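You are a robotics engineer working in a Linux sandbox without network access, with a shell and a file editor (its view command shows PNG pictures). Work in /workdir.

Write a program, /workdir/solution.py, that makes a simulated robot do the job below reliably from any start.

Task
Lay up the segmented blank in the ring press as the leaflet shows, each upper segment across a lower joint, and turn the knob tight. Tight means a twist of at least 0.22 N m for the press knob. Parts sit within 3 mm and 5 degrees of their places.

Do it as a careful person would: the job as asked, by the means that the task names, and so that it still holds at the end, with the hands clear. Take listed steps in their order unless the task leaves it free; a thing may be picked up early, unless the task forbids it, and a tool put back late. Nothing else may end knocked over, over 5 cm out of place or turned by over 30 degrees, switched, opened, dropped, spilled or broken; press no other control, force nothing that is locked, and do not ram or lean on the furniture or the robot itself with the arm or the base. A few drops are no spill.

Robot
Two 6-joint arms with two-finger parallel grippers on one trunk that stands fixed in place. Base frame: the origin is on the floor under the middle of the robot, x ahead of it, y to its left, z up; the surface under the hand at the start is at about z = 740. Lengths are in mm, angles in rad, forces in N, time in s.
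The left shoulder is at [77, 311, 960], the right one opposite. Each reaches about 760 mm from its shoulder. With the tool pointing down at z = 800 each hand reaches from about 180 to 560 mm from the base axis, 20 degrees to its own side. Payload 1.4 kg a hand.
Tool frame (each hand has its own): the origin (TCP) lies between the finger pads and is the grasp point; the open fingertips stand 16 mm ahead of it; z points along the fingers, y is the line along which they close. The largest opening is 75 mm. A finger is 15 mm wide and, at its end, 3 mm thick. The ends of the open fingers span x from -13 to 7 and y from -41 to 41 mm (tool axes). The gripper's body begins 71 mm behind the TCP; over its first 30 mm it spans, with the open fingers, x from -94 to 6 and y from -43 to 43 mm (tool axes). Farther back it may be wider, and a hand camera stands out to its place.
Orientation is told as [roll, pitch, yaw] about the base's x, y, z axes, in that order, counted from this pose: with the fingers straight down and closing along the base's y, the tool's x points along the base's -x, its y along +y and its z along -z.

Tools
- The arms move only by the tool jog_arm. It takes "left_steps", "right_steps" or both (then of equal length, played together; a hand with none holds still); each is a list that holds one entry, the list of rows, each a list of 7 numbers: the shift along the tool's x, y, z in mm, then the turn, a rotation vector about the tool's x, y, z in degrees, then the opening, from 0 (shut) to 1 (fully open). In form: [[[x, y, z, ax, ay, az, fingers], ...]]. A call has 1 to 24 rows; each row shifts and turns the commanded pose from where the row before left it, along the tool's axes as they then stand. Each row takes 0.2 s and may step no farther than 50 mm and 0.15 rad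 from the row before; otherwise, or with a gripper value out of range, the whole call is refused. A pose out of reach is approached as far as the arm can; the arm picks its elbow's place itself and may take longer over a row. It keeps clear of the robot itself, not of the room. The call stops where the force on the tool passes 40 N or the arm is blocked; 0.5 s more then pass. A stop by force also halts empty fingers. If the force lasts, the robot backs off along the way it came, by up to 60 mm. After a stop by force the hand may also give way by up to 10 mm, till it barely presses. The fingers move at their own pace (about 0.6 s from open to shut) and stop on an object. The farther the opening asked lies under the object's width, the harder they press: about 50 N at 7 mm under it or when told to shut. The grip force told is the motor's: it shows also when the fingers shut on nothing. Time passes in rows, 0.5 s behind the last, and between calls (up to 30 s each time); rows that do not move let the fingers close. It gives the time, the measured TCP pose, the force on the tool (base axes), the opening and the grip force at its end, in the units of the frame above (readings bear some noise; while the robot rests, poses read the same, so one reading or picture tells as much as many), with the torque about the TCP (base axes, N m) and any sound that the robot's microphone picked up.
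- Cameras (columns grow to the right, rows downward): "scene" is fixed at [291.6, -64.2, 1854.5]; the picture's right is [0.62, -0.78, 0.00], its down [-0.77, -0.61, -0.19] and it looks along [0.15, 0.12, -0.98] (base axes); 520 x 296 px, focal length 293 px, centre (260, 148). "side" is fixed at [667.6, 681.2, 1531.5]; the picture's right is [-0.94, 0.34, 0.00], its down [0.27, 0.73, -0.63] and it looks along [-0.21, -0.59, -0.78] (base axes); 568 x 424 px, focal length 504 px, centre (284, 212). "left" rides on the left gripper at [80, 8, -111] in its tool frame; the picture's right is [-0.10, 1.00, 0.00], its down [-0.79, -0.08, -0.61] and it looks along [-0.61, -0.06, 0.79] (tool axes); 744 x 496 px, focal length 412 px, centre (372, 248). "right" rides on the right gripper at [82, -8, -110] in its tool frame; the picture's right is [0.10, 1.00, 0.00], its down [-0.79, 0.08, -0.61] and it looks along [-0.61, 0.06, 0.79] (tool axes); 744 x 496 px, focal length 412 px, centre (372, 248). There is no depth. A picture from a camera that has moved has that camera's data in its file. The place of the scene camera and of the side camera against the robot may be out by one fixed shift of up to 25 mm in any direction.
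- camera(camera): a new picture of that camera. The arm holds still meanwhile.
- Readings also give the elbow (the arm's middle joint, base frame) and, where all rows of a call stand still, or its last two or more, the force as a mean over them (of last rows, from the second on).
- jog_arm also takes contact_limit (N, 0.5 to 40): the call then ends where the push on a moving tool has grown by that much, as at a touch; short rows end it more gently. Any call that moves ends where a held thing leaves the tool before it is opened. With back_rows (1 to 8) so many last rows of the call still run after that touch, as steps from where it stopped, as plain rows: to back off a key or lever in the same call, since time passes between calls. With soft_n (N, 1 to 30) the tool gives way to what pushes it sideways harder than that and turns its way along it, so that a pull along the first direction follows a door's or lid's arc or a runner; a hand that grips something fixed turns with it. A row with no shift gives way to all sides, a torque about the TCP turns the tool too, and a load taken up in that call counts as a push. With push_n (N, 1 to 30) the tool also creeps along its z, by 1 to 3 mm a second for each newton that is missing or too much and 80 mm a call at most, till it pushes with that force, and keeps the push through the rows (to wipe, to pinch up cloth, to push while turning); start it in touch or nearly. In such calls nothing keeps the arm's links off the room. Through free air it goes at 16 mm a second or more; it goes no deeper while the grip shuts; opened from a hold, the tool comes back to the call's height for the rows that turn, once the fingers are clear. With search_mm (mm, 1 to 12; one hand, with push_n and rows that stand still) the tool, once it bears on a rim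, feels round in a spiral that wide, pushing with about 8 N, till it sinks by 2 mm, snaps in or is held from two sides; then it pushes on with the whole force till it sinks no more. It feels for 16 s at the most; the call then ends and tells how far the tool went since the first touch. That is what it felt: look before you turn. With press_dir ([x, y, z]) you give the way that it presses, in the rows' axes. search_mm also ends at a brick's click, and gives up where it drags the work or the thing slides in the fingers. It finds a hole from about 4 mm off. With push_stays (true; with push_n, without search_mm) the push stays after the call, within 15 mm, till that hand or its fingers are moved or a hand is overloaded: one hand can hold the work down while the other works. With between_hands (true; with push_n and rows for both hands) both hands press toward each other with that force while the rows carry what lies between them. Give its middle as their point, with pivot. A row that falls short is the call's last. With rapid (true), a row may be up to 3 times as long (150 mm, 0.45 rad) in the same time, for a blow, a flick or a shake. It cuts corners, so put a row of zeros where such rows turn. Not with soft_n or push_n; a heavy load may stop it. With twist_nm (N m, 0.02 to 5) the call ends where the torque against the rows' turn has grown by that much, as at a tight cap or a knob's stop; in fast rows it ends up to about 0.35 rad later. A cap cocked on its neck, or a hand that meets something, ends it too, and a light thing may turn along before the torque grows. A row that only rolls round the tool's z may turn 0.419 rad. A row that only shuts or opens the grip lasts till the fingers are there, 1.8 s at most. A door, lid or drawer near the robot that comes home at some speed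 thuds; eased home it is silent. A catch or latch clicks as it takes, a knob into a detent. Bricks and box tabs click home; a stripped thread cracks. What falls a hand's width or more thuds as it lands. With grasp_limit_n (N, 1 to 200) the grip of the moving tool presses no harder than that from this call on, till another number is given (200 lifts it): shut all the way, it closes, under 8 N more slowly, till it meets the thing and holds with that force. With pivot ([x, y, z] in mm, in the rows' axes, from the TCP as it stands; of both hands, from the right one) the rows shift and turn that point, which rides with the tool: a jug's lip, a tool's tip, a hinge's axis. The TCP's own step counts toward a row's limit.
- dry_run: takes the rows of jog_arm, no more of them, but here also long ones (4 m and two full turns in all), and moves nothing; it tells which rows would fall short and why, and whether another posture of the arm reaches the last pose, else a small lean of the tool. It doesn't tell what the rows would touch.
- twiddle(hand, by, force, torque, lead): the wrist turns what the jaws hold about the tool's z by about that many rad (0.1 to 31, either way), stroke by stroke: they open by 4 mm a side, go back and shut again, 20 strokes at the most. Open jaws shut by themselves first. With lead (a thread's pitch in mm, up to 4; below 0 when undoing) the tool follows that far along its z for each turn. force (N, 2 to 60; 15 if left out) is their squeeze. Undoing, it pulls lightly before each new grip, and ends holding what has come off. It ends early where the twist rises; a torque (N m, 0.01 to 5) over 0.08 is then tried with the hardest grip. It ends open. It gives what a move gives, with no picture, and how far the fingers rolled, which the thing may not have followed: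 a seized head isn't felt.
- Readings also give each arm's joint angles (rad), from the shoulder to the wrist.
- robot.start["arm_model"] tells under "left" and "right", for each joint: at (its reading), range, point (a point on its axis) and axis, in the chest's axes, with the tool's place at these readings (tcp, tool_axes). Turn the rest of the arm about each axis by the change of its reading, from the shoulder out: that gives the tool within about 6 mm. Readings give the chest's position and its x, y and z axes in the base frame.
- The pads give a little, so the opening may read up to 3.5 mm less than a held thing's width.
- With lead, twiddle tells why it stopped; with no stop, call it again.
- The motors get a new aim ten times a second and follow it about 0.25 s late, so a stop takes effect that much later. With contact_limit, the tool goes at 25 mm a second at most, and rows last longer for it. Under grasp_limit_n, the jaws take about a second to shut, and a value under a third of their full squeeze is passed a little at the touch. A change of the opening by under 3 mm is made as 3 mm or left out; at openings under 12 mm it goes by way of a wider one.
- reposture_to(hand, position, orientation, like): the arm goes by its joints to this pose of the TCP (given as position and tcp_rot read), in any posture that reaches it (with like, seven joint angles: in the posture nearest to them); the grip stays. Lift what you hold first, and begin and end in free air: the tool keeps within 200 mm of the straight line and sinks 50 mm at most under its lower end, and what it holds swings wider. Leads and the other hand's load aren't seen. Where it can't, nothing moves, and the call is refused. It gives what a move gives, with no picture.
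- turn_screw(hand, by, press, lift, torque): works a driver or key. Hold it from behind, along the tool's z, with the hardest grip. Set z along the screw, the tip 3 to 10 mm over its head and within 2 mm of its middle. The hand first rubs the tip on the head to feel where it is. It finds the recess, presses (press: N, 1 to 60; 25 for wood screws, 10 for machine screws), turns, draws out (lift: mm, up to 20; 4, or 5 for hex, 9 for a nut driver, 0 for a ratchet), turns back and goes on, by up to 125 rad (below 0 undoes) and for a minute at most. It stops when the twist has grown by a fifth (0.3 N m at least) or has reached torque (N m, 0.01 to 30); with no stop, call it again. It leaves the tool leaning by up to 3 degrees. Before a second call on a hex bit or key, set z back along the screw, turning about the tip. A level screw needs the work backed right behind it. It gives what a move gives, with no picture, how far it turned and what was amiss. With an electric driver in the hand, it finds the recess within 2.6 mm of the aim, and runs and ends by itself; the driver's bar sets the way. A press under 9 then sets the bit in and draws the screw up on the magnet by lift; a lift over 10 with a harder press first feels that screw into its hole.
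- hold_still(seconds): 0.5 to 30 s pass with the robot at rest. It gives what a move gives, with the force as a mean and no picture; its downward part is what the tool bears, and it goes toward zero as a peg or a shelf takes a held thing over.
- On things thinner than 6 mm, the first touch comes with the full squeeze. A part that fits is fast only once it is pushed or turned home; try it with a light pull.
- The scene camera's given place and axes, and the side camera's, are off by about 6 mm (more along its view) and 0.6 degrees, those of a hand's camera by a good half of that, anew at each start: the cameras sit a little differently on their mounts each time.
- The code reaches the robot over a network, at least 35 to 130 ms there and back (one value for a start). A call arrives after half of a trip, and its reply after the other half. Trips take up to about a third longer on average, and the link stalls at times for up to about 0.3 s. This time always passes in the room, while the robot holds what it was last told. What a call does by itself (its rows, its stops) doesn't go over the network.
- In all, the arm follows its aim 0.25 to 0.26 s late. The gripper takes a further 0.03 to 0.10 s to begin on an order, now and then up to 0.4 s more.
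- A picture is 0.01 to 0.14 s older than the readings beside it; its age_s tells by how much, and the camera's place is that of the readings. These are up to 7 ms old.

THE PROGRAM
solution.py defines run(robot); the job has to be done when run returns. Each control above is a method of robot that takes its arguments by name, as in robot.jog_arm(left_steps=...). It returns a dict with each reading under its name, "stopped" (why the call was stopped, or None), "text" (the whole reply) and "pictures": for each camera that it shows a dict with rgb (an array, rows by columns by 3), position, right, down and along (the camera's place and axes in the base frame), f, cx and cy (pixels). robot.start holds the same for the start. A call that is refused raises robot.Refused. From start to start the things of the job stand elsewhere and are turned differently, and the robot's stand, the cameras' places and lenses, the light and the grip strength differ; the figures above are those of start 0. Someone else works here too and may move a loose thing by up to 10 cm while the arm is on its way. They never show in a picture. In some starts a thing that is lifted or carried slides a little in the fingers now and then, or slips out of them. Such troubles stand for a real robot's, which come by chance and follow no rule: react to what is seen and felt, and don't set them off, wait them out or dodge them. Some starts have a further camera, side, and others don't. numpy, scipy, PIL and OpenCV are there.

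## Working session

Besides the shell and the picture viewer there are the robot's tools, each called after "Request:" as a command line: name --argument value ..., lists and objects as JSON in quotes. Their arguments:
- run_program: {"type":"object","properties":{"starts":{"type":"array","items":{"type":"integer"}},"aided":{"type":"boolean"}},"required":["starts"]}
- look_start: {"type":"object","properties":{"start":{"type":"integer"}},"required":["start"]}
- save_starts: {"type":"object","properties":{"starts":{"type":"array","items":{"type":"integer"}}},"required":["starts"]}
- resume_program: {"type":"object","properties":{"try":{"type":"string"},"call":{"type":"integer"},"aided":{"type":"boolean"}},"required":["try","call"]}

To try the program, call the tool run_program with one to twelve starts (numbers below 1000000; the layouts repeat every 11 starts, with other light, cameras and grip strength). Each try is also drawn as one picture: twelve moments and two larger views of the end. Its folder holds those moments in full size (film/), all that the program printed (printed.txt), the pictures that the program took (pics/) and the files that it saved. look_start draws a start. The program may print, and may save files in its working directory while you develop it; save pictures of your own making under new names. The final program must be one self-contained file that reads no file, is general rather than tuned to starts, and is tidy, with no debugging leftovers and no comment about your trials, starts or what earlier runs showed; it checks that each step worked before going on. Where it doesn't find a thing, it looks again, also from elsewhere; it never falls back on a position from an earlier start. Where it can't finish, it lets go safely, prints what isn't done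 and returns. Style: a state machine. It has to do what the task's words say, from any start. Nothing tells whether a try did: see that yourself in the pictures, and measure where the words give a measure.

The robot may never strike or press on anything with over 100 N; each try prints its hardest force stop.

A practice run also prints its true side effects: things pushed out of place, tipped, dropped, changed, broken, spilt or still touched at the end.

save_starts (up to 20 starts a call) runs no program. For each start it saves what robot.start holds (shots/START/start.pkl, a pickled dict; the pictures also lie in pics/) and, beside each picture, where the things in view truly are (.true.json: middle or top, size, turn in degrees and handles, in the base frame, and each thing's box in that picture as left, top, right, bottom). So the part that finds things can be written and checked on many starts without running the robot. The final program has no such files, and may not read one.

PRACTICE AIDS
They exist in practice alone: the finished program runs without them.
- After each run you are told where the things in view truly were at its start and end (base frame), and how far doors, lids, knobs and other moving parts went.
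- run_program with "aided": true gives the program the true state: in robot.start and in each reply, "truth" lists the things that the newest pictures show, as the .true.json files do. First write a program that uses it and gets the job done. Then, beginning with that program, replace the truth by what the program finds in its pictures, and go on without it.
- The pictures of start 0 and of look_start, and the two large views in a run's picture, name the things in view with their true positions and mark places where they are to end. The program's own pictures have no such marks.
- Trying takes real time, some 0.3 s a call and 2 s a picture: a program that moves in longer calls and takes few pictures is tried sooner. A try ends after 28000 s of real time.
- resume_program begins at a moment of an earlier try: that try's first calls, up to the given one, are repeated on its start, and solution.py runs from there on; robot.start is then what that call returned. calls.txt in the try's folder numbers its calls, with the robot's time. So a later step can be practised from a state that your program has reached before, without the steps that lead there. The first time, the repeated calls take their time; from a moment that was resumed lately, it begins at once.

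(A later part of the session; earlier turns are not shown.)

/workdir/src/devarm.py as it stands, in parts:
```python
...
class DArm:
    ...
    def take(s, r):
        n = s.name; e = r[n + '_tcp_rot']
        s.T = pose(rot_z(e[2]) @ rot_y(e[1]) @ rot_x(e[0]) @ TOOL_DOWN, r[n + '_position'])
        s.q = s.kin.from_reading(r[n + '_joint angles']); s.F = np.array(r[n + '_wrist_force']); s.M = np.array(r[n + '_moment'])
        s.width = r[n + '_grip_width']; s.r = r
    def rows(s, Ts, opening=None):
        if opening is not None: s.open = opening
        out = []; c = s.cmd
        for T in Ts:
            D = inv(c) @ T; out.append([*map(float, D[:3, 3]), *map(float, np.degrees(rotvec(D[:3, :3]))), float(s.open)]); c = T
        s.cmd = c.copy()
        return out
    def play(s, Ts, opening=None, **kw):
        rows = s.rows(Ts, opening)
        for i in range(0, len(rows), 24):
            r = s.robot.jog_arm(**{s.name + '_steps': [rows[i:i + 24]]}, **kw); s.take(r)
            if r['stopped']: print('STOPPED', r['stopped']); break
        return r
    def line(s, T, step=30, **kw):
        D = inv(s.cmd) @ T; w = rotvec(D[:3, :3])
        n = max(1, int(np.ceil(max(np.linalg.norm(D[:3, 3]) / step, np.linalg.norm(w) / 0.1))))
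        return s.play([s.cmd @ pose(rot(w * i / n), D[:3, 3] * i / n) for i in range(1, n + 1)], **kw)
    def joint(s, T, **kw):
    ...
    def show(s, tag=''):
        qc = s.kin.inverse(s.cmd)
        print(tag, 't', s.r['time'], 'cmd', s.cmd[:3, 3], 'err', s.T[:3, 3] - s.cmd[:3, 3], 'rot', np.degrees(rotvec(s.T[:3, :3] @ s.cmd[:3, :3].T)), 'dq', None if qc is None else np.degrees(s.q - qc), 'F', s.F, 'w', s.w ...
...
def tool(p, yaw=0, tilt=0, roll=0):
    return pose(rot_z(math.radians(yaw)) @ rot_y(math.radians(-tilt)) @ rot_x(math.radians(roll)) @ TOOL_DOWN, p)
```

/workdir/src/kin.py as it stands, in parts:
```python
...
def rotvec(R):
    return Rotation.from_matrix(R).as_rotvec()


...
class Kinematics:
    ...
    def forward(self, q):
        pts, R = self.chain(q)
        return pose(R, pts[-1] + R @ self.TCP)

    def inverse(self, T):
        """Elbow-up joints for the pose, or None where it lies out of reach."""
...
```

```bash
cd /workdir; head -22 runs/003_start0/printed.txt | cut -c1-170; cat > tmp/show.py <<'E'
import pickle,cv2,numpy as np,sys
def load(f):
    r=pickle.load(open(f,'rb')); c=list(r['pictures'])[0]; im=r['pictures'][c]['rgb'][:,:,::-1]
    return np.ascontiguousarray(im[::-1,::-1] if c in('left','right') else im)
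if __name__=='__main__':
    d=sys.argv[1];sc=float(sys.argv[2]);cols=int(sys.argv[3])
    ims=[cv2.resize(load(f'{d}/{t}.pkl'),None,fx=sc,fy=sc,interpolation=cv2.INTER_CUBIC) for t in sys.argv[4:]]
    h=max(i.shape[0] for i in ims);w=max(i.shape[1] for i in ims);rows=(len(ims)+cols-1)//cols
    M=np.zeros((rows*h,cols*w,3),np.uint8)
    for k,i in enumerate(ims): M[(k//cols)*h:(k//cols)*h+i.shape[0],(k%cols)*w:(k%cols)*w+i.shape[1]]=i
    cv2.imwrite('/workdir/tmp/m.png',M)
E
python3 tmp/show.py runs/003_start0 2 1 a; cp tmp/m.png tmp/m2.png;  python3 tmp/show.py runs/003_start0 1 2 b c d d2 e f
```

```text
r away t 1.8 cmd [ 330. -330.  980.] err [ 5.2 -0.3 -2.9] rot [-0.12 -0.17 -2.01] dq [-0.21  1.06 -0.68 -0.64 -0.13  1.73] F [ 5.2 -1.4  1.1] w 75.0
leaf t 5.5 cmd [ 560.  120. 1000.] err [-7.2  3.6 -2.8] rot [ 1.16  1.09 -0.34] dq [-0.08 -0.84  0.82  1.47  0.22  0.77] F [-7.   2.6 -1.6] w 75.0
leaf t 7.6 cmd [745. 110. 935.] err [ 1. -5. 10.] rot [-0.22 -1.3  -0.85] dq [-0.32  0.25 -1.81  0.32 -0.41  0.4 ] F [-7.   2.2  0.5] w 75.0
leaf t 8.8 cmd [720.  60. 900.] err [-10.7   3.2 -42.4] rot [1.83 4.84 0.1 ] dq [-0.02  2.87  0.34  1.99  0.14 -0.01] F [15.1 -6.8 -2.8] w 75.0
press t 10.8 cmd [560.  40. 920.] err [ 5.6 -2.6 -2.8] rot [-0.34 -0.6   0.78] dq [-0.04  1.   -0.76 -0.94  0.43 -0.71] F [ 8.2 -4.8  1.1] w 75.0
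press t 12.6 cmd [450.  70. 900.] err [11.8 -6.4  3.8] rot [-2.46 -3.21 -0.21] dq [ 0.17 -1.5   1.36 -3.84 -0.5   0.37] F [-11.7   6.9  -4.2] w 75.0
press t 14.2 cmd [540.  30. 870.] err [ -9.8   2.8 -14.6] rot [1.65 3.3  0.29] dq [-0.3   2.06 -1.32  2.92  0.07 -0.62] F [12.4 -7.   0.5] w 75.0
y+1 t 15.1 cmd [540.5   30.87 870.  ] err [ -4.    -1.07 -13.3 ] rot [0.91 1.81 0.39] dq [-0.3   1.94 -1.14  1.08  0.12 -0.6 ] F [ 8.  -4.4  0.4] w 75.0
y+1 t 15.9 cmd [541.    31.73 870.  ] err [ -3.8   -1.43 -12.8 ] rot [0.86 1.71 0.33] dq [-0.29  1.93 -1.13  1.07  0.16 -0.64] F [13.1 -7.9  1.1] w 75.0
y+1 t 16.8 cmd [541.5  32.6 870. ] err [ -3.8  -1.2 -12.9] rot [0.8  1.61 0.33] dq [-0.29  1.92 -1.12  0.95  0.21 -0.63] F [ 9.9 -7.1  0.4] w 75.0
y+1 t 17.6 cmd [542.    33.46 870.  ] err [ -3.8   -1.16 -12.9 ] rot [0.89 1.56 0.26] dq [-0.34  1.92 -1.11  0.95  0.26 -0.61] F [10.3 -6.3  0.8] w 75.0
y-1 t 18.5 cmd [541.5  32.6 870. ] err [ -3.2  -0.2 -12.8] rot [0.89 1.56 0.38] dq [-0.23  1.92 -1.12  0.95  0.21 -0.51] F [ 9.7 -5.7 -1.1] w 75.0
y-1 t 19.3 cmd [541.    31.73 870.  ] err [ -2.7    0.77 -12.8 ] rot [0.89 1.56 0.38] dq [-0.12  1.93 -1.13  0.96  0.16 -0.41] F [ 9.4 -6.3  0.2] w 75.0
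y-1 t 20.1 cmd [540.5   30.87 870.  ] err [ -2.4    1.33 -12.8 ] rot [0.89 1.56 0.26] dq [-0.01  1.94 -1.03  0.96  0.12 -0.31] F [ 4.9 -2.7  0. ] w 75.0
y-1 t 20.9 cmd [540.  30. 870.] err [ -2.    1.7 -12.9] rot [0.89 1.56 0.26] dq [ 0.04  1.94 -1.15  0.97  0.07 -0.22] F [ 8.2 -4.5 -0.6] w 75.0
y-1 t 21.8 cmd [539.5   29.13 870.  ] err [ -1.4    1.27 -12.4 ] rot [0.84 1.46 0.21] dq [ 0.04  1.95 -1.16  0.92  0.02 -0.12] F [10.9 -6.5  1. ] w 75.0
y-1 t 22.6 cmd [539.    28.27 870.  ] err [ -0.9    1.93 -12.3 ] rot [0.81 1.41 0.21] dq [ 0.15  1.95 -1.17  0.92 -0.02 -0.02] F [11.9 -6.7  0. ] w 75.0
z+2 t 23.4 cmd [539.    28.27 872.  ] err [ -1.1    1.73 -14.2 ] rot [0.81 1.41 0.21] dq [ 0.15  1.9  -0.73  0.47 -0.02 -0.02] F [10.3 -5.1 -0.1] w 75.0
z+2 t 24.3 cmd [539.    28.27 874.  ] err [ -1.2    1.63 -16.  ] rot [0.81 1.41 0.09] dq [ 0.15  1.91 -0.17  0.02 -0.02 -0.02] F [ 6.  -3.4 -1.7] w 75.0
z+2 t 25.1 cmd [539.    28.27 876.  ] err [ -0.9    1.93 -17.7 ] rot [0.81 1.41 0.21] dq [ 0.15  1.9   0.18 -0.43 -0.02 -0.02] F [ 8.6 -4.  -2.2] w 75.0
z+2 t 25.9 cmd [539.    28.27 878.  ] err [ -2.8    2.73 -20.1 ] rot [1.01 1.75 0.09] dq [ 0.15  1.78  0.76 -0.5  -0.02 -0.02] F [-0.8  1.  -3.9] w 75.0
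z+2 t 26.8 cmd [539.    28.27 880.  ] err [ -2.6    2.73 -19.7 ] rot [1.01 1.75 0.21] dq [ 0.15  1.76  0.84 -0.56 -0.02 -0.02] F [-1.9 -0.6 -3.3] w 75.0
```

View /workdir/tmp/m2.png

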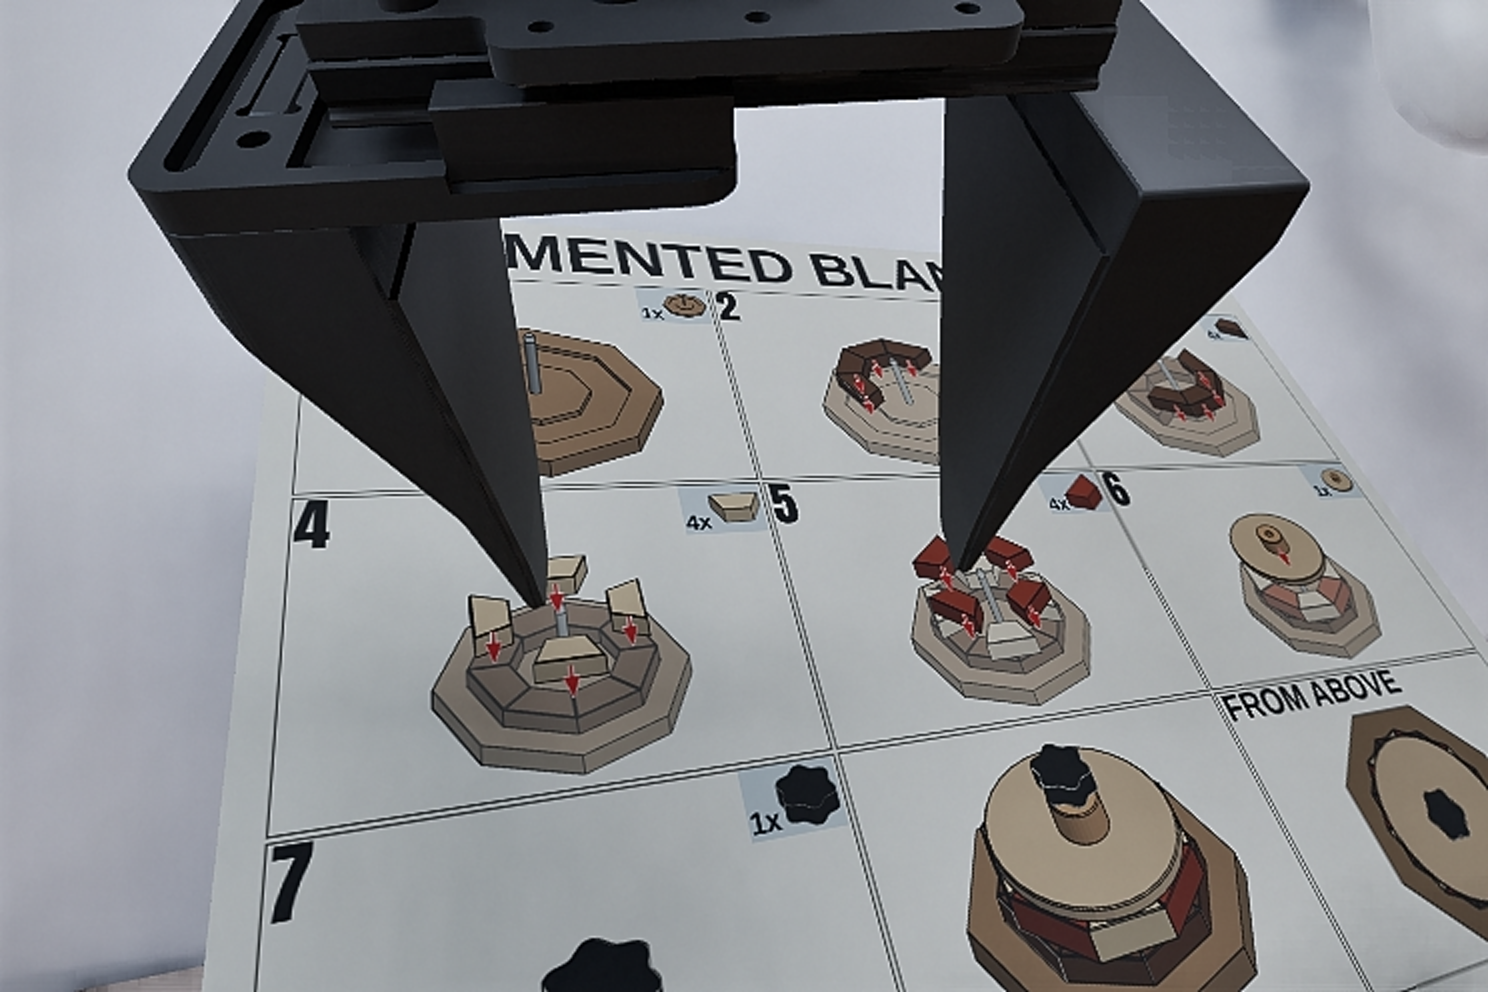

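View /workdir/tmp/m.png

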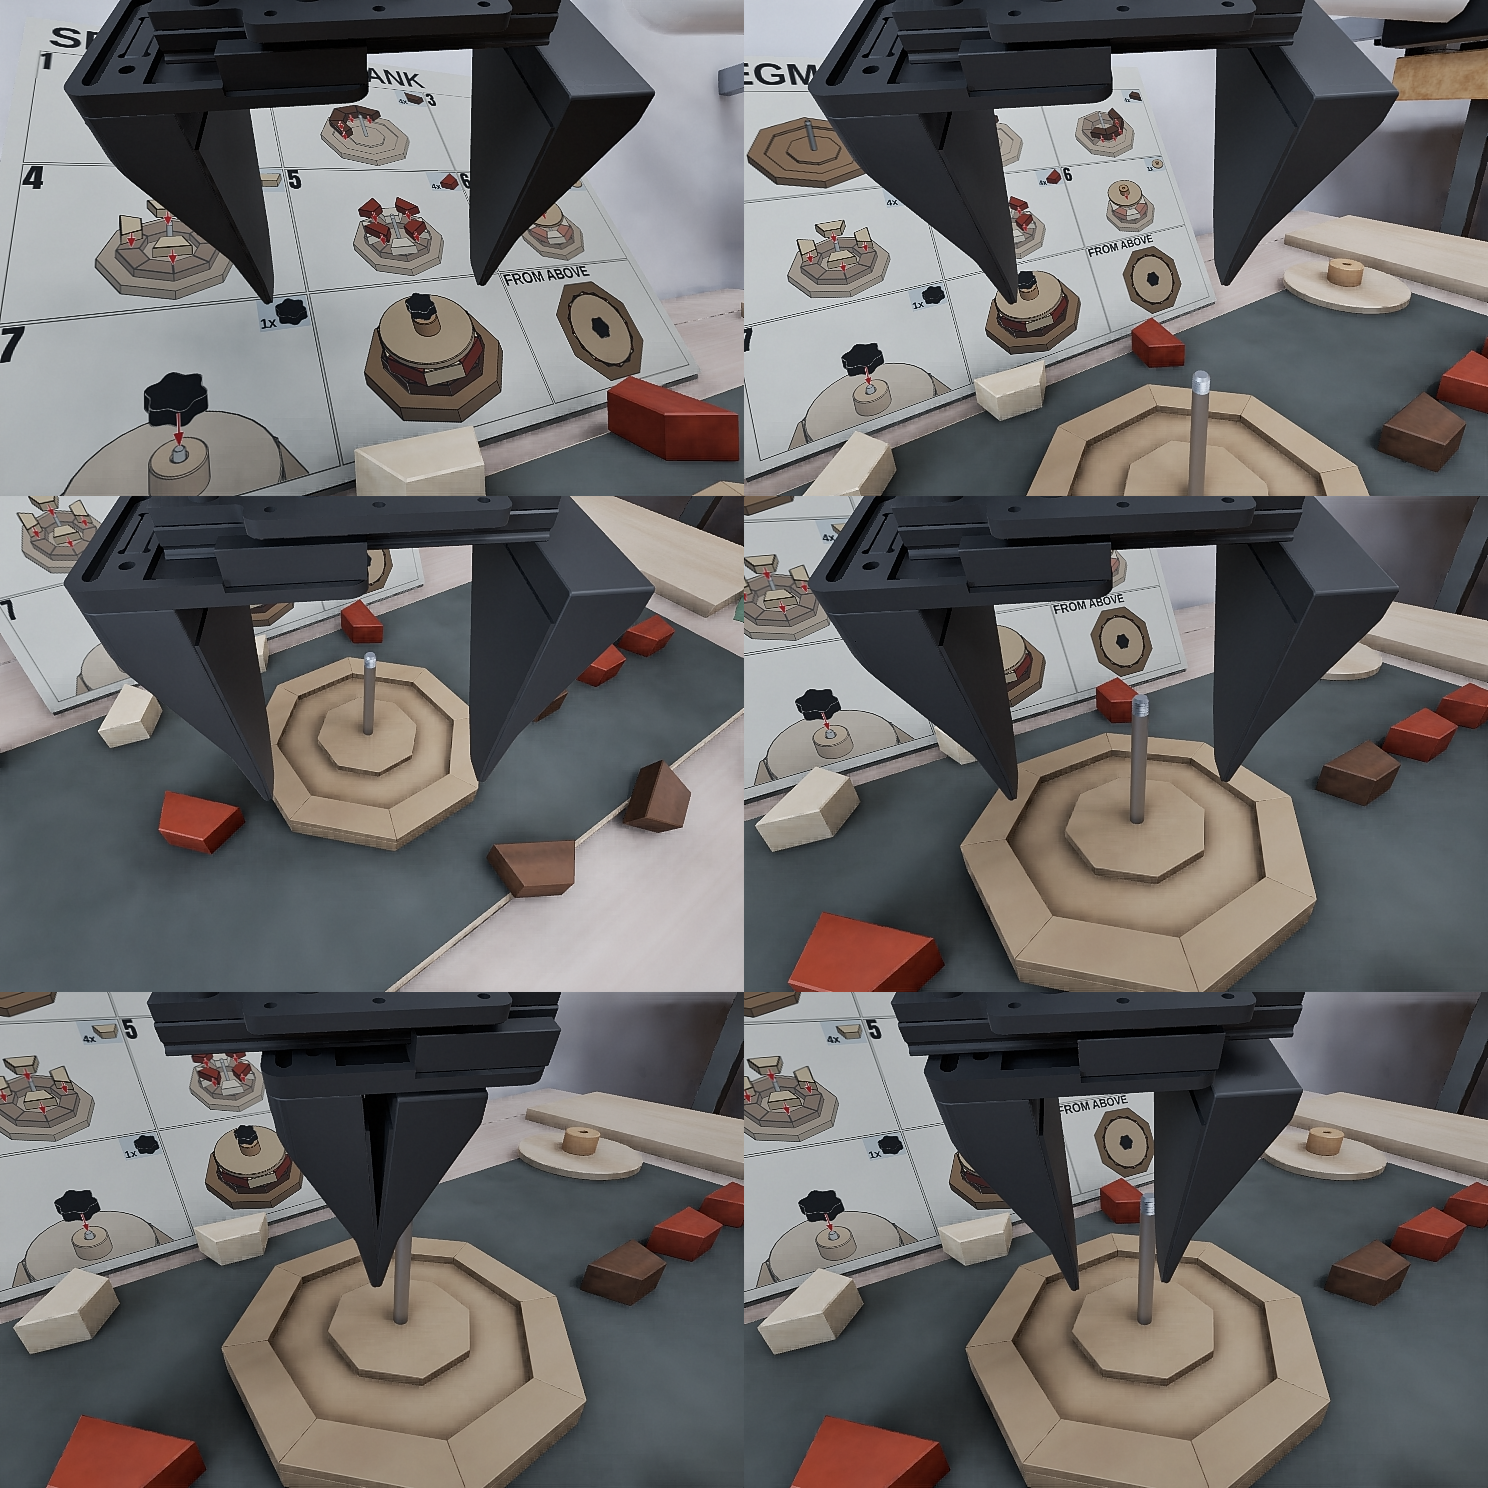

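```bash
cd /workdir; python3 tmp/show.py runs/003_start0 1 2 h i j k; python3 - <<'E'
import sys;sys.path.insert(0,'/workdir/tmp')
from show import *
im=load('/workdir/runs/003_start0/g.pkl');cv2.imwrite('/workdir/tmp/m2.png',cv2.resize(im[40:340,100:420],None,fx=3.3,fy=3.3,interpolation=cv2.INTER_CUBIC))
E
```

```text
(no output)
```

View /workdir/tmp/m.png

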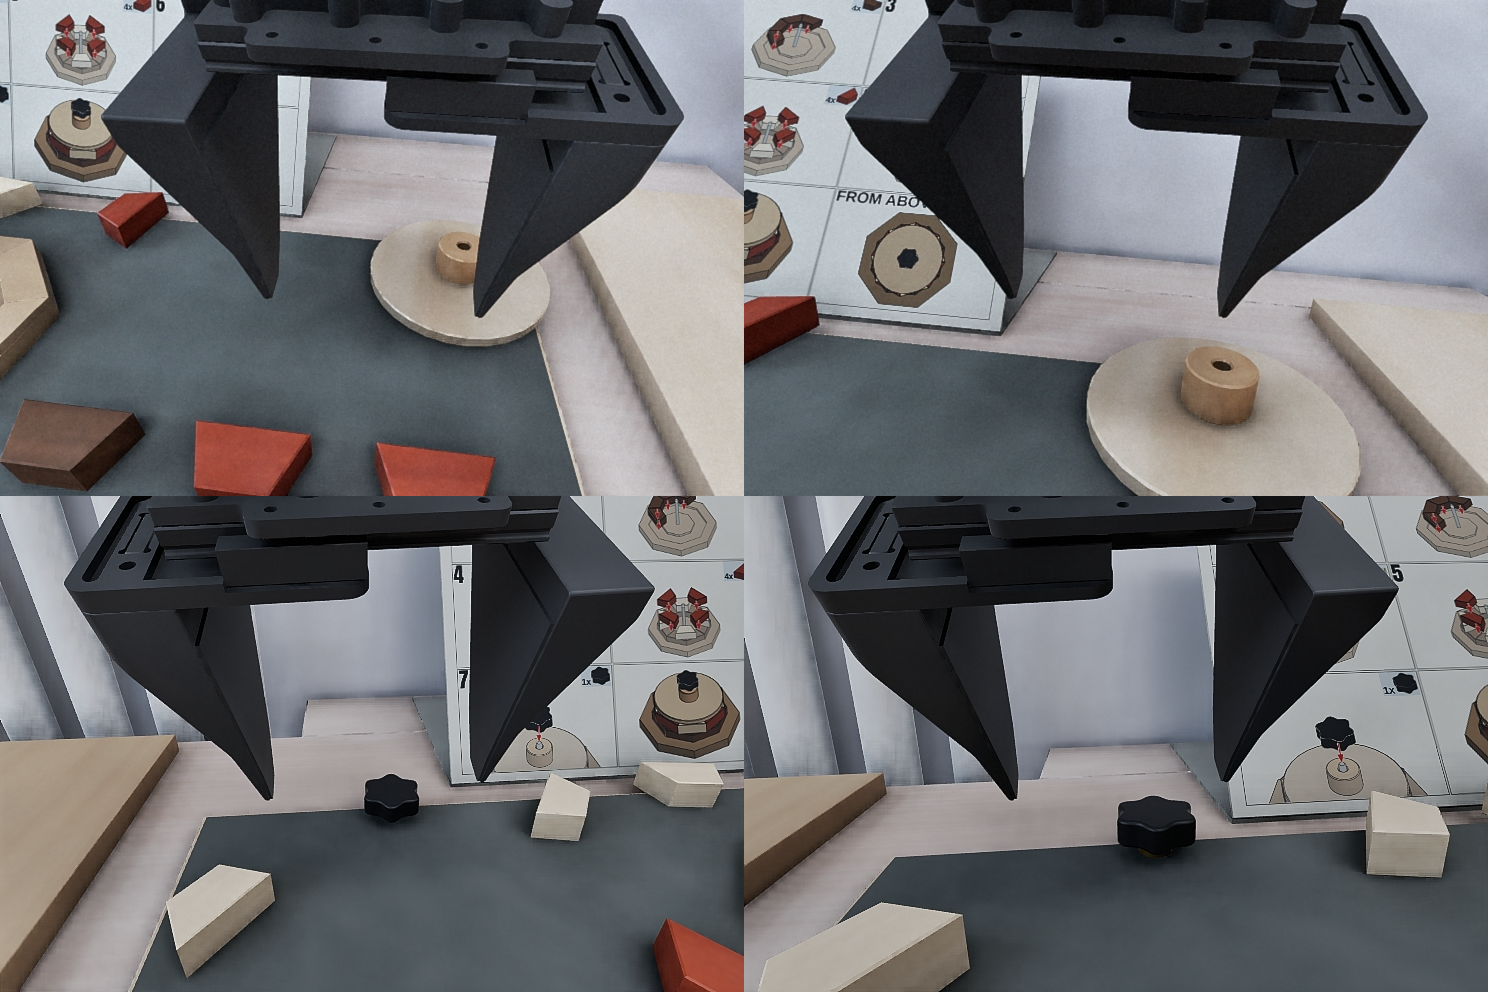

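View /workdir/tmp/m2.png

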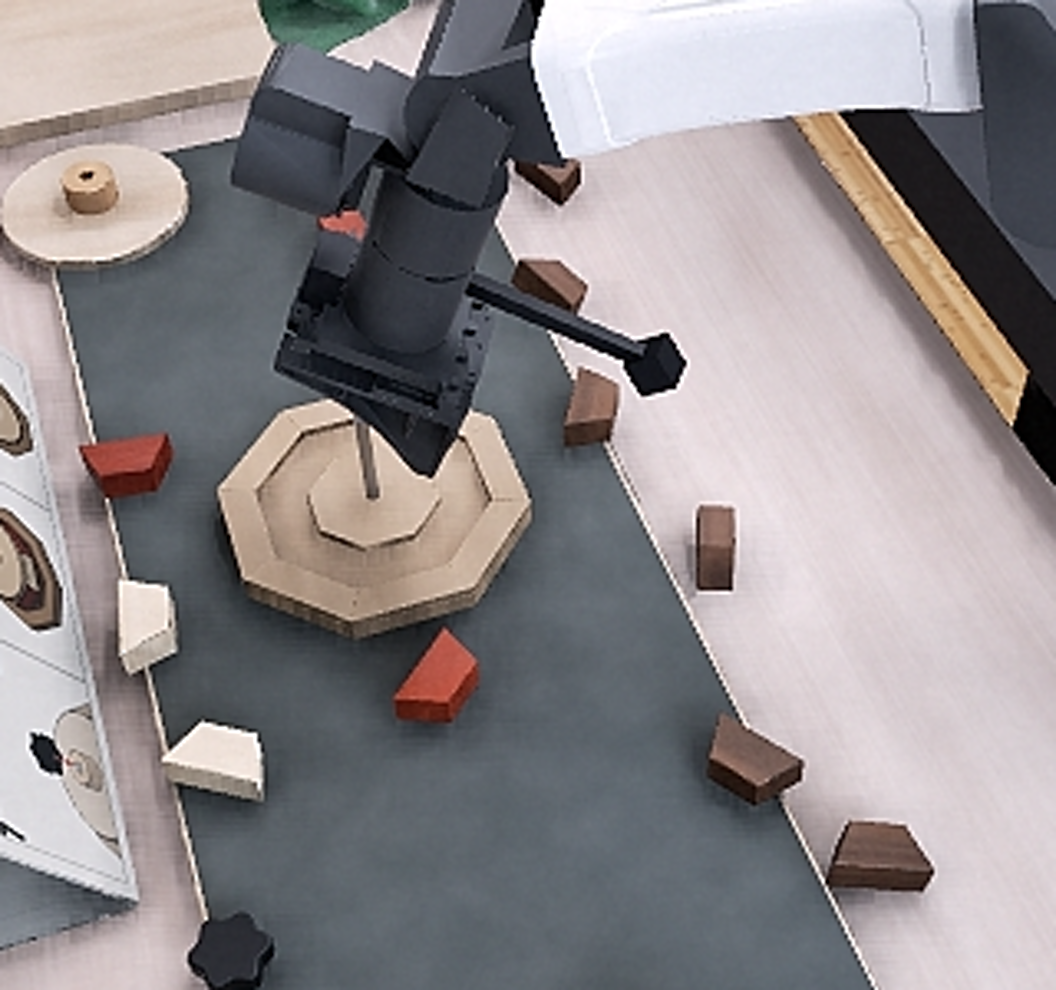

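```bash
cd /workdir; cat >> src/devarm.py <<'E'
def jplay(A, qs, **kw):
    return A.play([A.kin.forward(q) for q in qs], **kw)
def qfine(A):
    """joints from the finer pose reading"""
    q = A.q.copy()
    J = np.zeros((6, 6)); T0 = A.kin.forward(q)
    for j in range(6):
        d = q.copy(); d[j] += 1e-5; T = A.kin.forward(d)
        J[:3, j] = (T[:3, 3] - T0[:3, 3]) / 1e-5; J[3:, j] = rotvec(T[:3, :3] @ T0[:3, :3].T) / 1e-5
    e = np.r_[A.T[:3, 3] - T0[:3, 3], rotvec(A.T[:3, :3] @ T0[:3, :3].T)]
    W = np.r_[[1 / 0.1] * 3, [1 / 0.001] * 3]
    dq = np.linalg.lstsq(np.r_[J * W[:, None], np.eye(6) / 0.001], np.r_[e * W, np.zeros(6)], rcond=None)[0]
    return q + dq
E
cat > tmp/e2.py <<'E'
def run(robot):
    L, R = DArm(robot, 'left'), DArm(robot, 'right')
    t0=time.time()
    R.joint(tool([330, -330, 980]))
    L.joint(tool([560, 120, 900], -30, 35)); L.show('press')
    q0 = L.kin.inverse(L.cmd); log = []
    def go(qs, tag):
        jplay(L, qs); log.append((tag, L.r['time'], np.array(qs), qfine(L), L.q.copy(), L.F, L.M))
    for i in range(3): go([q0], 'rest')
    for j, (amp, st) in enumerate([(1.2, .1), (3, .2), (2.4, .2), (4, .3), (2, .2), (2, .2)]):
        n = int(round(amp / st))
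        for k in list(range(1, n + 1)) + list(range(n - 1, -n - 1, -1)) + list(range(-n + 1, 1)):
            q = q0.copy(); q[j] += math.radians(st * k); go([q], 'ramp%d' % j)
    pickle.dump((q0, log), open('log.pkl', 'wb'))
    print('real', time.time() - t0)
E
cat src/kin.py src/devarm.py tmp/e2.py > solution.py
```

```text
(no output)
```

Request:
run_program --starts '[0]'

```text
start 0: the program ran to its end; ended at 251 s after 293 calls; force stops 0; side effects: none; picture: runs/004_start0/film.png
truly, at the start (base frame, mm): ring press middle [570.0, 0.0, 796.0], turned -90.0 degrees; walnut segment middle [418.0, -29.0, 760.0], turned -120.0 degrees; walnut segment middle [384.0, 94.0, 754.0], turned 68.0 degrees; walnut segment middle [387.0, 320.0, 755.0], turned -19.0 degrees; walnut segment middle [430.0, 248.0, 760.0], turned 124.0 degrees; walnut segment middle [525.0, -155.0, 760.0], turned -90.0 degrees; walnut segment middle [403.0, -148.0, 756.0], turned -67.0 degrees; walnut segment middle [361.0, -276.0, 751.0], turned -70.0 degrees; walnut segment middle [298.0, -349.0, 751.0], turned 155.0 degrees; maple segment middle [716.0, 44.0, 760.0], turned -98.0 degrees; maple segment middle [695.0, 149.0, 760.0], turned -34.0 degrees; maple segment middle [525.0, 395.0, 760.0], turned -92.0 degrees; maple segment middle [631.0, 367.0, 760.0], turned 140.0 degrees; padauk segment middle [569.0, 141.0, 760.0], turned -138.0 degrees; padauk segment middle [706.0, -80.0, 760.0], turned 172.0 degrees; padauk segment middle [525.0, -240.0, 760.0], turned -90.0 degrees
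truly, at the end (base frame, mm): ring press middle [570.0, 0.0, 796.0], turned -90.0 degrees; walnut segment middle [418.0, -29.0, 760.0], turned -120.0 degrees; walnut segment middle [384.0, 94.0, 754.0], turned 68.0 degrees; walnut segment middle [387.0, 320.0, 755.0], turned -19.0 degrees; walnut segment middle [430.0, 248.0, 760.0], turned 124.0 degrees; walnut segment middle [525.0, -155.0, 760.0], turned -90.0 degrees; walnut segment middle [403.0, -148.0, 756.0], turned -67.0 degrees; walnut segment middle [361.0, -276.0, 751.0], turned -70.0 degrees; walnut segment middle [298.0, -349.0, 751.0], turned 155.0 degrees; maple segment middle [716.0, 44.0, 760.0], turned -98.0 degrees; maple segment middle [695.0, 149.0, 760.0], turned -34.0 degrees; maple segment middle [525.0, 395.0, 760.0], turned -92.0 degrees; maple segment middle [631.0, 367.0, 760.0], turned 140.0 degrees; padauk segment middle [569.0, 141.0, 760.0], turned -138.0 degrees; padauk segment middle [706.0, -80.0, 760.0], turned 172.0 degrees; padauk segment middle [525.0, -240.0, 760.0], turned -90.0 degrees
press t 5.3 cmd [560. 120. 900.] err [-6.9  3.2  0.1] rot [ 1.03  0.92 -0.42] dq [-0.1  -0.86  0.89  1.23  0.38  0.64] F [-9.3  2.7 -1. ] w 75.0
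real 256.86676597595215
```

```bash
cd /workdir; python3 -c "import matplotlib" ; which gcc g++ cc; cat > tmp/plot.py <<'E'
import cv2,numpy as np
COL=[(200,0,0),(0,0,220),(0,150,0),(180,0,180),(0,150,200),(100,100,0),(0,0,0),(120,120,120)]
def panel(series,title='',w=500,h=360,line=True):
    im=np.full((h,w,3),255,np.uint8)
    X=np.concatenate([np.asarray(s[0],float) for s in series]);Y=np.concatenate([np.asarray(s[1],float) for s in series])
    x0,x1,y0,y1=X.min(),X.max()+1e-9,Y.min(),Y.max()+1e-9
    f=lambda x,y:(int(45+(x-x0)/(x1-x0)*(w-55)),int(h-22-(y-y0)/(y1-y0)*(h-42)))
    def ticks(a,b):
        st=10**np.floor(np.log10((b-a)/2));st*=[1,2,5,10][int(np.searchsorted([8,16,40],(b-a)/st))]
        return np.arange(np.ceil(a/st)*st,b,st)
    for t in ticks(x0,x1): cv2.line(im,f(t,y0),f(t,y1),(225,)*3);cv2.putText(im,'%g'%round(t,4),(f(t,y0)[0]-10,h-6),0,.38,(0,0,0))
    for t in ticks(y0,y1): cv2.line(im,f(x0,t),f(x1,t),(225,)*3);cv2.putText(im,'%g'%round(t,4),(2,f(x0,t)[1]+4),0,.38,(0,0,0))
    for k,s in enumerate(series):
        p=[f(a,b) for a,b in zip(s[0],s[1])]
        for a in p: cv2.circle(im,a,2,COL[k%8],-1)
        if line:
            for a,b in zip(p,p[1:]): cv2.line(im,a,b,COL[k%8],1,cv2.LINE_AA)
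    cv2.putText(im,title,(50,13),0,.45,(0,0,0))
    return im
def grid(ims,cols,out='/workdir/tmp/m.png'):
    h=max(i.shape[0] for i in ims);w=max(i.shape[1] for i in ims);rows=(len(ims)+cols-1)//cols
    M=np.full((rows*h,cols*w,3),255,np.uint8)
    for k,i in enumerate(ims): M[(k//cols)*h:(k//cols)*h+i.shape[0],(k%cols)*w:(k%cols)*w+i.shape[1]]=i
    cv2.imwrite(out,M)
E
python3 - <<'E'
import sys;sys.path.insert(0,'/workdir/tmp')
from plot import *
import pickle
np.set_printoptions(precision=2,suppress=True)
q0,log=pickle.load(open('/workdir/runs/004_start0/log.pkl','rb'))
print(np.degrees(q0))
for l in log[:4]: print(np.degrees(l[3]-q0))
ims=[]
for j in range(6):
    L=[l for l in log if l[0]=='ramp%d'%j]
    c=np.degrees([l[2][-1][j]-q0[j] for l in L]);m=np.degrees([l[3]-q0 for l in L])
    ims.append(panel([(c,m[:,j])]+[(c,m[:,k]-m[0,k]) for k in range(6) if k!=j],'joint %d'%j))
grid(ims,3)
E
```

```text
[-18.53  38.16  75.89  31.49  -6.55   9.44]
[-0.15 -0.68  0.44  0.83  0.36  0.56]
[-0.15 -0.68  0.44  0.83  0.36  0.56]
[-0.15 -0.68  0.42  0.82  0.36  0.56]
[-0.11 -0.65  0.33  0.85  0.35  0.57]Traceback (most recent call last):
  File "<string>", line 1, in <module>
    import matplotlib
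ModuleNotFoundError: No module named 'matplotlib'
which: no gcc in (/usr/local/sbin:/usr/local/bin:/usr/sbin:/usr/bin:/sbin:/bin)
which: no g++ in (/usr/local/sbin:/usr/local/bin:/usr/sbin:/usr/bin:/sbin:/bin)
which: no cc in (/usr/local/sbin:/usr/local/bin:/usr/sbin:/usr/bin:/sbin:/bin)
```

View /workdir/tmp/m.png

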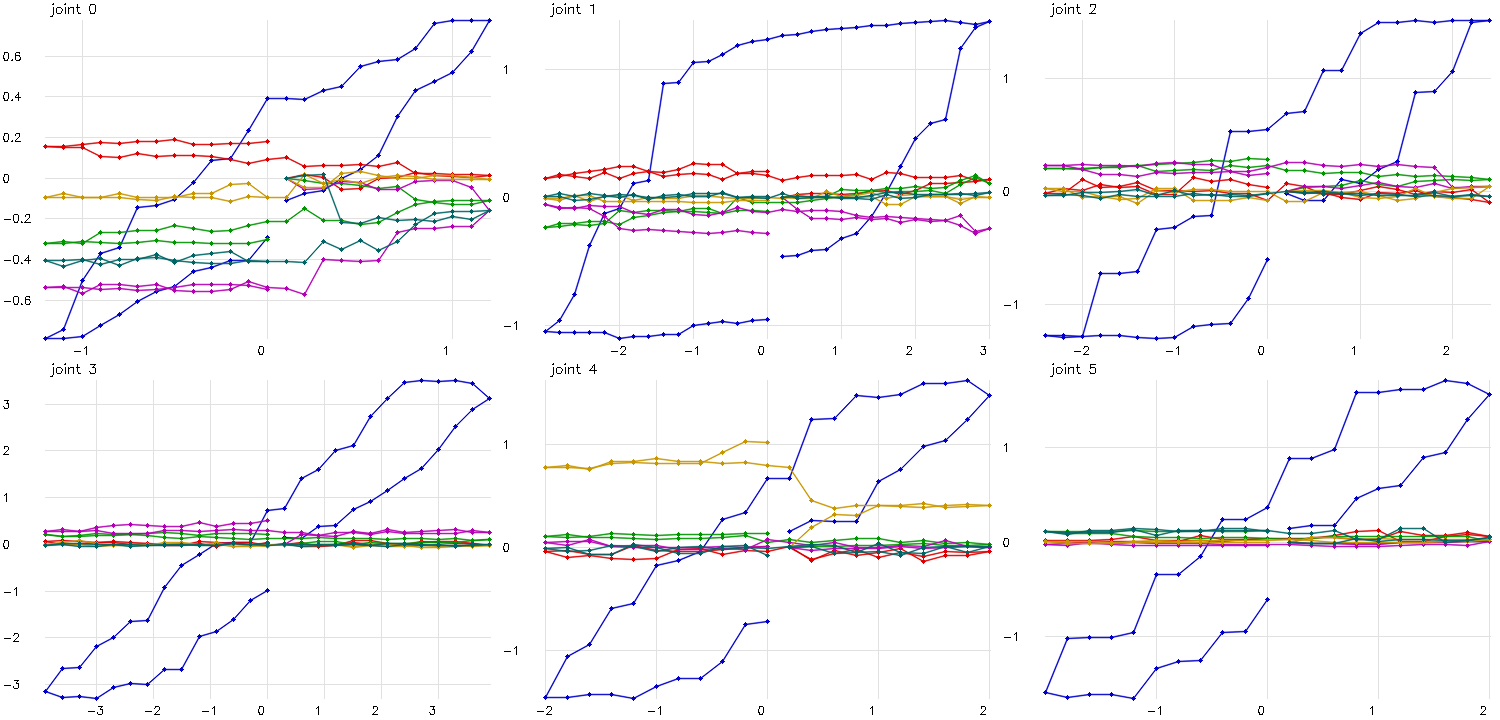

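```bash
cd /workdir; cat > tmp/e3.py <<'E'
def both(robot, L, R, ql, qr):
    n = max(len(ql), len(qr)); ql = list(ql) + [ql[-1]] * (n - len(ql)); qr = list(qr) + [qr[-1]] * (n - len(qr))
    r = robot.jog_arm(left_steps=[L.rows([L.kin.forward(q) for q in ql])], right_steps=[R.rows([R.kin.forward(q) for q in qr])])
    L.take(r); R.take(r)
    if r['stopped']: print(r['stopped'])
def run(robot):
    L, R = DArm(robot, 'left'), DArm(robot, 'right')
    rng = np.random.default_rng(int(abs(robot.start['pictures']['scene']['position'][0]) * 10))
    t0=time.time()
    R.joint(tool([600, -200, 900], 0, 35))
    L.joint(tool([620, 200, 900], 0, 35))
    q0 = [A.kin.inverse(A.cmd) for A in (L, R)]; log = []
    band = np.radians([.4, 1.8, .9, .9, .55, .6])
    mode = 'dither' if abs(robot.start['pictures']['scene']['position'][0] - 291.6) < 1 else 'pulse'
    if mode == 'dither':
        for it in range(60):
            kind = it % 6
            amps = [np.linspace(2, .5, 8), np.linspace(1.5, .6, 6), np.repeat(np.linspace(1.5, .5, 6), 2), np.linspace(2.5, .4, 14), np.linspace(1.5, .7, 14), np.repeat(np.linspace(1.3, .7, 10), 2)][kind]
            sg = np.array([(-1) ** (i // (2 if kind in (2, 5) else 1)) for i in range(len(amps))])
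            tg = [q + np.radians(rng.uniform(-.5, .5, 6)) for q in q0]; b = [qfine(L), qfine(R)]
            both(robot, L, R, *[[t + band * a * s for a, s in zip(amps, sg)] + [t] for t in tg])
            log.append((kind, tg, b, [qfine(L), qfine(R)]))
    else:
        for it in range(200):
            kind = it % 2
            b = [qfine(L), qfine(R)]
            k = [rng.uniform(0.5, 2.2 if kind == 0 else 1.7, 6) * np.where(rng.random(6) < 0.5 + np.degrees(q - x) * 0.3, 1, -1) for q, x in zip(q0, b)]
            both(robot, L, R, *[[x + band * kk] * (1 + kind) + [x + band * kk * 0.1] for x, kk in zip(b, k)])
            log.append((kind, k, b, [qfine(L), qfine(R)]))
    pickle.dump((q0, log), open('log.pkl', 'wb'))
    print('real', time.time() - t0)
E
cat src/kin.py src/devarm.py tmp/e3.py > solution.py
```

```text
(no output)
```

Request:
run_program --starts '[0,1]'

```text
start 0: the program crashed; ended at 6 s after 3 calls; force stops 0; side effects: none; picture: runs/005_start0/film.png
truly, at the start (base frame, mm): ring press middle [570.0, 0.0, 796.0], turned -90.0 degrees; walnut segment middle [418.0, -29.0, 760.0], turned -120.0 degrees; walnut segment middle [384.0, 94.0, 754.0], turned 68.0 degrees; walnut segment middle [387.0, 320.0, 755.0], turned -19.0 degrees; walnut segment middle [430.0, 248.0, 760.0], turned 124.0 degrees; walnut segment middle [525.0, -155.0, 760.0], turned -90.0 degrees; walnut segment middle [403.0, -148.0, 756.0], turned -67.0 degrees; walnut segment middle [361.0, -276.0, 751.0], turned -70.0 degrees; walnut segment middle [298.0, -349.0, 751.0], turned 155.0 degrees; maple segment middle [716.0, 44.0, 760.0], turned -98.0 degrees; maple segment middle [695.0, 149.0, 760.0], turned -34.0 degrees; maple segment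 middle [525.0, 395.0, 760.0], turned -92.0 degrees; maple segment middle [631.0, 367.0, 760.0], turned 140.0 degrees; padauk segment middle [569.0, 141.0, 760.0], turned -138.0 degrees; padauk segment middle [706.0, -80.0, 760.0], turned 172.0 degrees; padauk segment middle [525.0, -240.0, 760.0], turned -90.0 degrees
truly, at the end (base frame, mm): ring press middle [570.0, 0.0, 796.0], turned -90.0 degrees; walnut segment middle [418.0, -29.0, 760.0], turned -120.0 degrees; walnut segment middle [384.0, 94.0, 754.0], turned 68.0 degrees; walnut segment middle [387.0, 320.0, 755.0], turned -19.0 degrees; walnut segment middle [430.0, 248.0, 760.0], turned 124.0 degrees; walnut segment middle [525.0, -155.0, 760.0], turned -90.0 degrees; walnut segment middle [403.0, -148.0, 756.0], turned -67.0 degrees; walnut segment middle [361.0, -276.0, 751.0], turned -70.0 degrees; walnut segment middle [298.0, -349.0, 751.0], turned 155.0 degrees; maple segment middle [716.0, 44.0, 760.0], turned -98.0 degrees; maple segment middle [695.0, 149.0, 760.0], turned -34.0 degrees; maple segment middle [525.0, 395.0, 760.0], turned -92.0 degrees; maple segment middle [631.0, 367.0, 760.0], turned 140.0 degrees; padauk segment middle [569.0, 141.0, 760.0], turned -138.0 degrees; padauk segment middle [706.0, -80.0, 760.0], turned 172.0 degrees; padauk segment middle [525.0, -240.0, 760.0], turned -90.0 degrees
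Traceback (most recent call last):
  File "solution.py", line 195, in run
    both(robot, L, R, *[[t + band * a * s for a, s in zip(amps, sg)] + [t] for t in tg])
    ~~~~^^^^^^^^^^^^^^^^^^^^^^^^^^^^^^^^^^^^^^^^^^^^^^^^^^^^^^^^^^^^^^^^^^^^^^^^^^^^^^^^
  File "solution.py", line 177, in both
    r = robot.jog_arm(left_steps=[L.rows([L.kin.forward(q) for q in ql])], right_steps=[R.rows([R.kin.forward(q) for q in qr])])
Refused: row 1 steps farther than a row can; nothing moved

start 1: the program crashed; ended at 72 s after 63 calls; force stops 0; side effects: none; picture: runs/005_start1/film.png
truly, at the start (base frame, mm): ring press middle [570.0, -40.0, 796.0], turned -89.0 degrees; walnut segment middle [455.0, 92.0, 760.0], turned -78.0 degrees; walnut segment middle [346.0, -60.0, 751.0], turned 62.0 degrees; walnut segment middle [345.0, 334.0, 751.0], turned 164.0 degrees; walnut segment middle [446.0, 357.0, 760.0], turned -75.0 degrees; walnut segment middle [363.0, -195.0, 751.0], turned 63.0 degrees; walnut segment middle [427.0, 14.0, 760.0], turned -18.0 degrees; walnut segment middle [466.0, -446.0, 759.0], turned -134.0 degrees; walnut segment middle [441.0, -307.0, 760.0], turned 132.0 degrees; maple segment middle [700.0, 68.0, 760.0], turned 175.0 degrees; maple segment middle [586.0, 164.0, 760.0], turned -131.0 degrees; maple segment middle [541.0, 320.0, 760.0], turned 79.0 degrees; maple segment middle [703.0, 237.0, 760.0], turned -80.0 degrees; padauk segment middle [702.0, -13.0, 760.0], turned -71.0 degrees; padauk segment middle [574.0, -185.0, 760.0], turned -1.0 degrees; padauk segment middle [530.0, -280.0, 760.0], turned -89.0 degrees
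truly, at the end (base frame, mm): ring press middle [570.0, -40.0, 796.0], turned -89.0 degrees; walnut segment middle [455.0, 92.0, 760.0], turned -78.0 degrees; walnut segment middle [346.0, -60.0, 751.0], turned 62.0 degrees; walnut segment middle [345.0, 334.0, 751.0], turned 164.0 degrees; walnut segment middle [446.0, 357.0, 760.0], turned -75.0 degrees; walnut segment middle [363.0, -195.0, 751.0], turned 63.0 degrees; walnut segment middle [427.0, 14.0, 760.0], turned -18.0 degrees; walnut segment middle [466.0, -446.0, 759.0], turned -134.0 degrees; walnut segment middle [441.0, -307.0, 760.0], turned 132.0 degrees; maple segment middle [700.0, 68.0, 760.0], turned 175.0 degrees; maple segment middle [586.0, 164.0, 760.0], turned -131.0 degrees; maple segment middle [541.0, 320.0, 760.0], turned 79.0 degrees; maple segment middle [703.0, 237.0, 760.0], turned -80.0 degrees; padauk segment middle [702.0, -13.0, 760.0], turned -71.0 degrees; padauk segment middle [574.0, -185.0, 760.0], turned -1.0 degrees; padauk segment middle [530.0, -280.0, 760.0], turned -89.0 degrees
Traceback (most recent call last):
  File "solution.py", line 202, in run
    both(robot, L, R, *[[x + band * kk] * (1 + kind) + [x + band * kk * 0.1] for x, kk in zip(b, k)])
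    ~~~~^^^^^^^^^^^^^^^^^^^^^^^^^^^^^^^^^^^^^^^^^^^^^^^^^^^^^^^^^^^^^^^^^^^^^^^^^^^^^^^^^^^^^^^^^^^^^
  File "solution.py", line 177, in both
    r = robot.jog_arm(left_steps=[L.rows([L.kin.forward(q) for q in ql])], right_steps=[R.rows([R.kin.forward(q) for q in qr])])
Refused: row 1 steps farther than a row can; nothing moved
```

```bash
cd /workdir; ls runs; python3 - <<'E'
import sys;sys.path.insert(0,'/workdir/tmp')
from plot import *
import pickle,glob
np.set_printoptions(precision=2,suppress=True)
q0,log=pickle.load(open(glob.glob('/workdir/runs/005_start0/log.pkl')[0],'rb'))
for kind in range(6):
  for a in (0,1):
    e=np.degrees([l[3][a]-l[1][a] for l in log if l[0]==kind]);print(kind,a,'mean',e.mean(0),'sd',e.std(0))
q0,log=pickle.load(open(sorted(glob.glob('/workdir/runs/*_start1/log.pkl'))[-1],'rb'))
ims=[]
for j in range(6):
    S=[]
    for kind in (0,1):
      for a in (0,1):
        L=[l for l in log if l[0]==kind]
        S.append(([l[1][a][j] for l in L],np.degrees([l[3][a][j]-l[2][a][j] for l in L])))
    ims.append(panel(S,'joint %d'%j,line=False))
grid(ims,3)
E
```

```text
002_start0
003_start0
004_start0
005_start0
005_start1Traceback (most recent call last):
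  File "<stdin>", line 5, in <module>
IndexError: list index out of range
```

View /workdir/tmp/m.png

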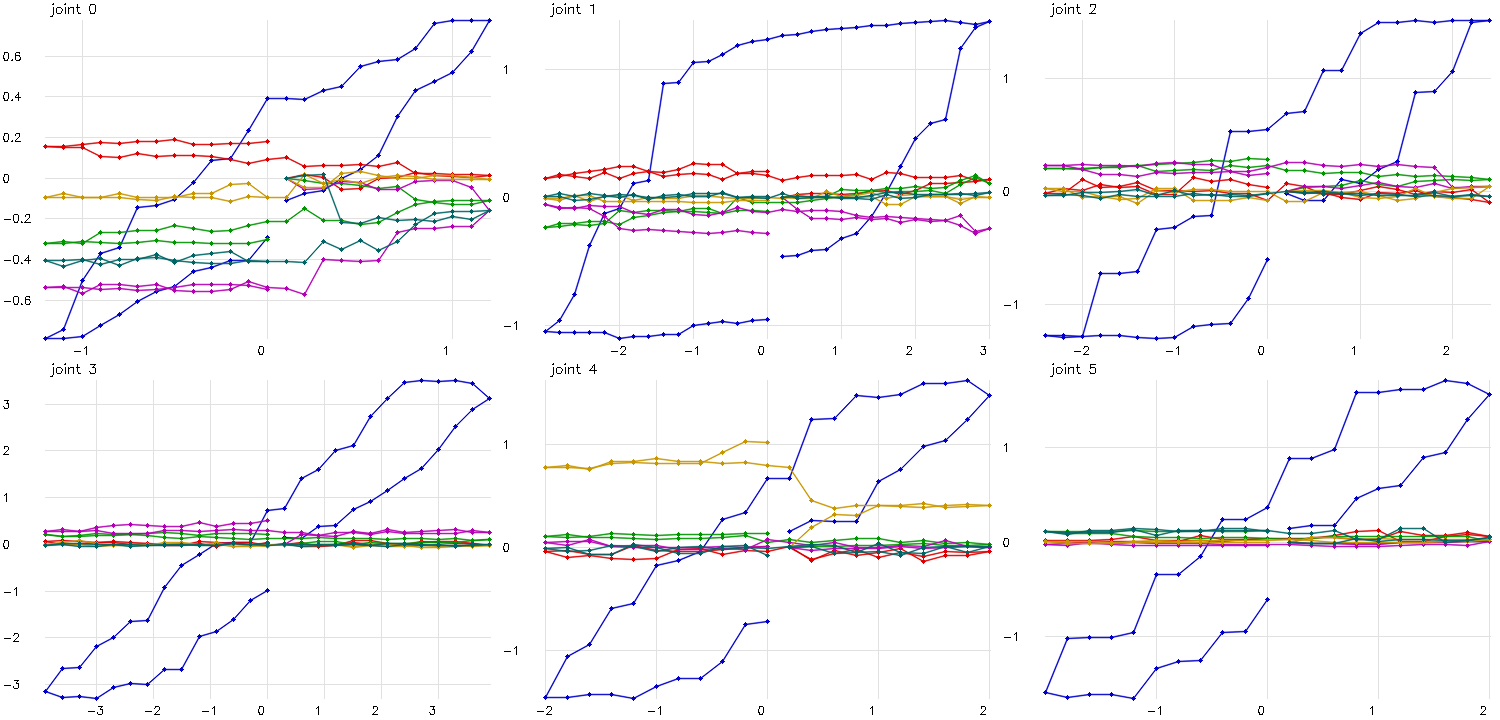

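```bash
cd /workdir; sed -i 's/for q in qr\])\])$/for q in qr])], rapid=True)/; s/    if mode == .dither.:/    if True:/; s/^    else:$/    pickle.dump((q0, log), open("logd.pkl", "wb")); log = []\n    if True:/; s/range(60)/range(48)/; s/range(200)/range(160)/; s/np.linspace(2.5, .4, 14)/np.linspace(2, .4, 14)/' tmp/e3.py; cat src/kin.py src/devarm.py tmp/e3.py > solution.py
cat > tmp/a3.py <<'E'
import sys;sys.path.insert(0,'/workdir/tmp')
from plot import *
import pickle,glob
np.set_printoptions(precision=2,suppress=True)
q0,log=pickle.load(open(sorted(glob.glob('/workdir/runs/*/logd.pkl'))[-1],'rb'))
for kind in range(6):
  for a in (0,1):
    e=np.degrees([l[3][a]-l[1][a] for l in log if l[0]==kind]);print(kind,a,'mean',e.mean(0),'sd',e.std(0))
q0,log=pickle.load(open(sorted(glob.glob('/workdir/runs/*/log.pkl'))[-1],'rb'))
ims=[]
for j in range(6):
    S=[]
    for kind in (0,1):
      for a in (0,1):
        L=[l for l in log if l[0]==kind]
        S.append(([l[1][a][j] for l in L],np.degrees([l[3][a][j]-l[2][a][j] for l in L])))
    ims.append(panel(S,'joint %d'%j,line=False))
grid(ims,3)
E
```

```text
(no output)
```

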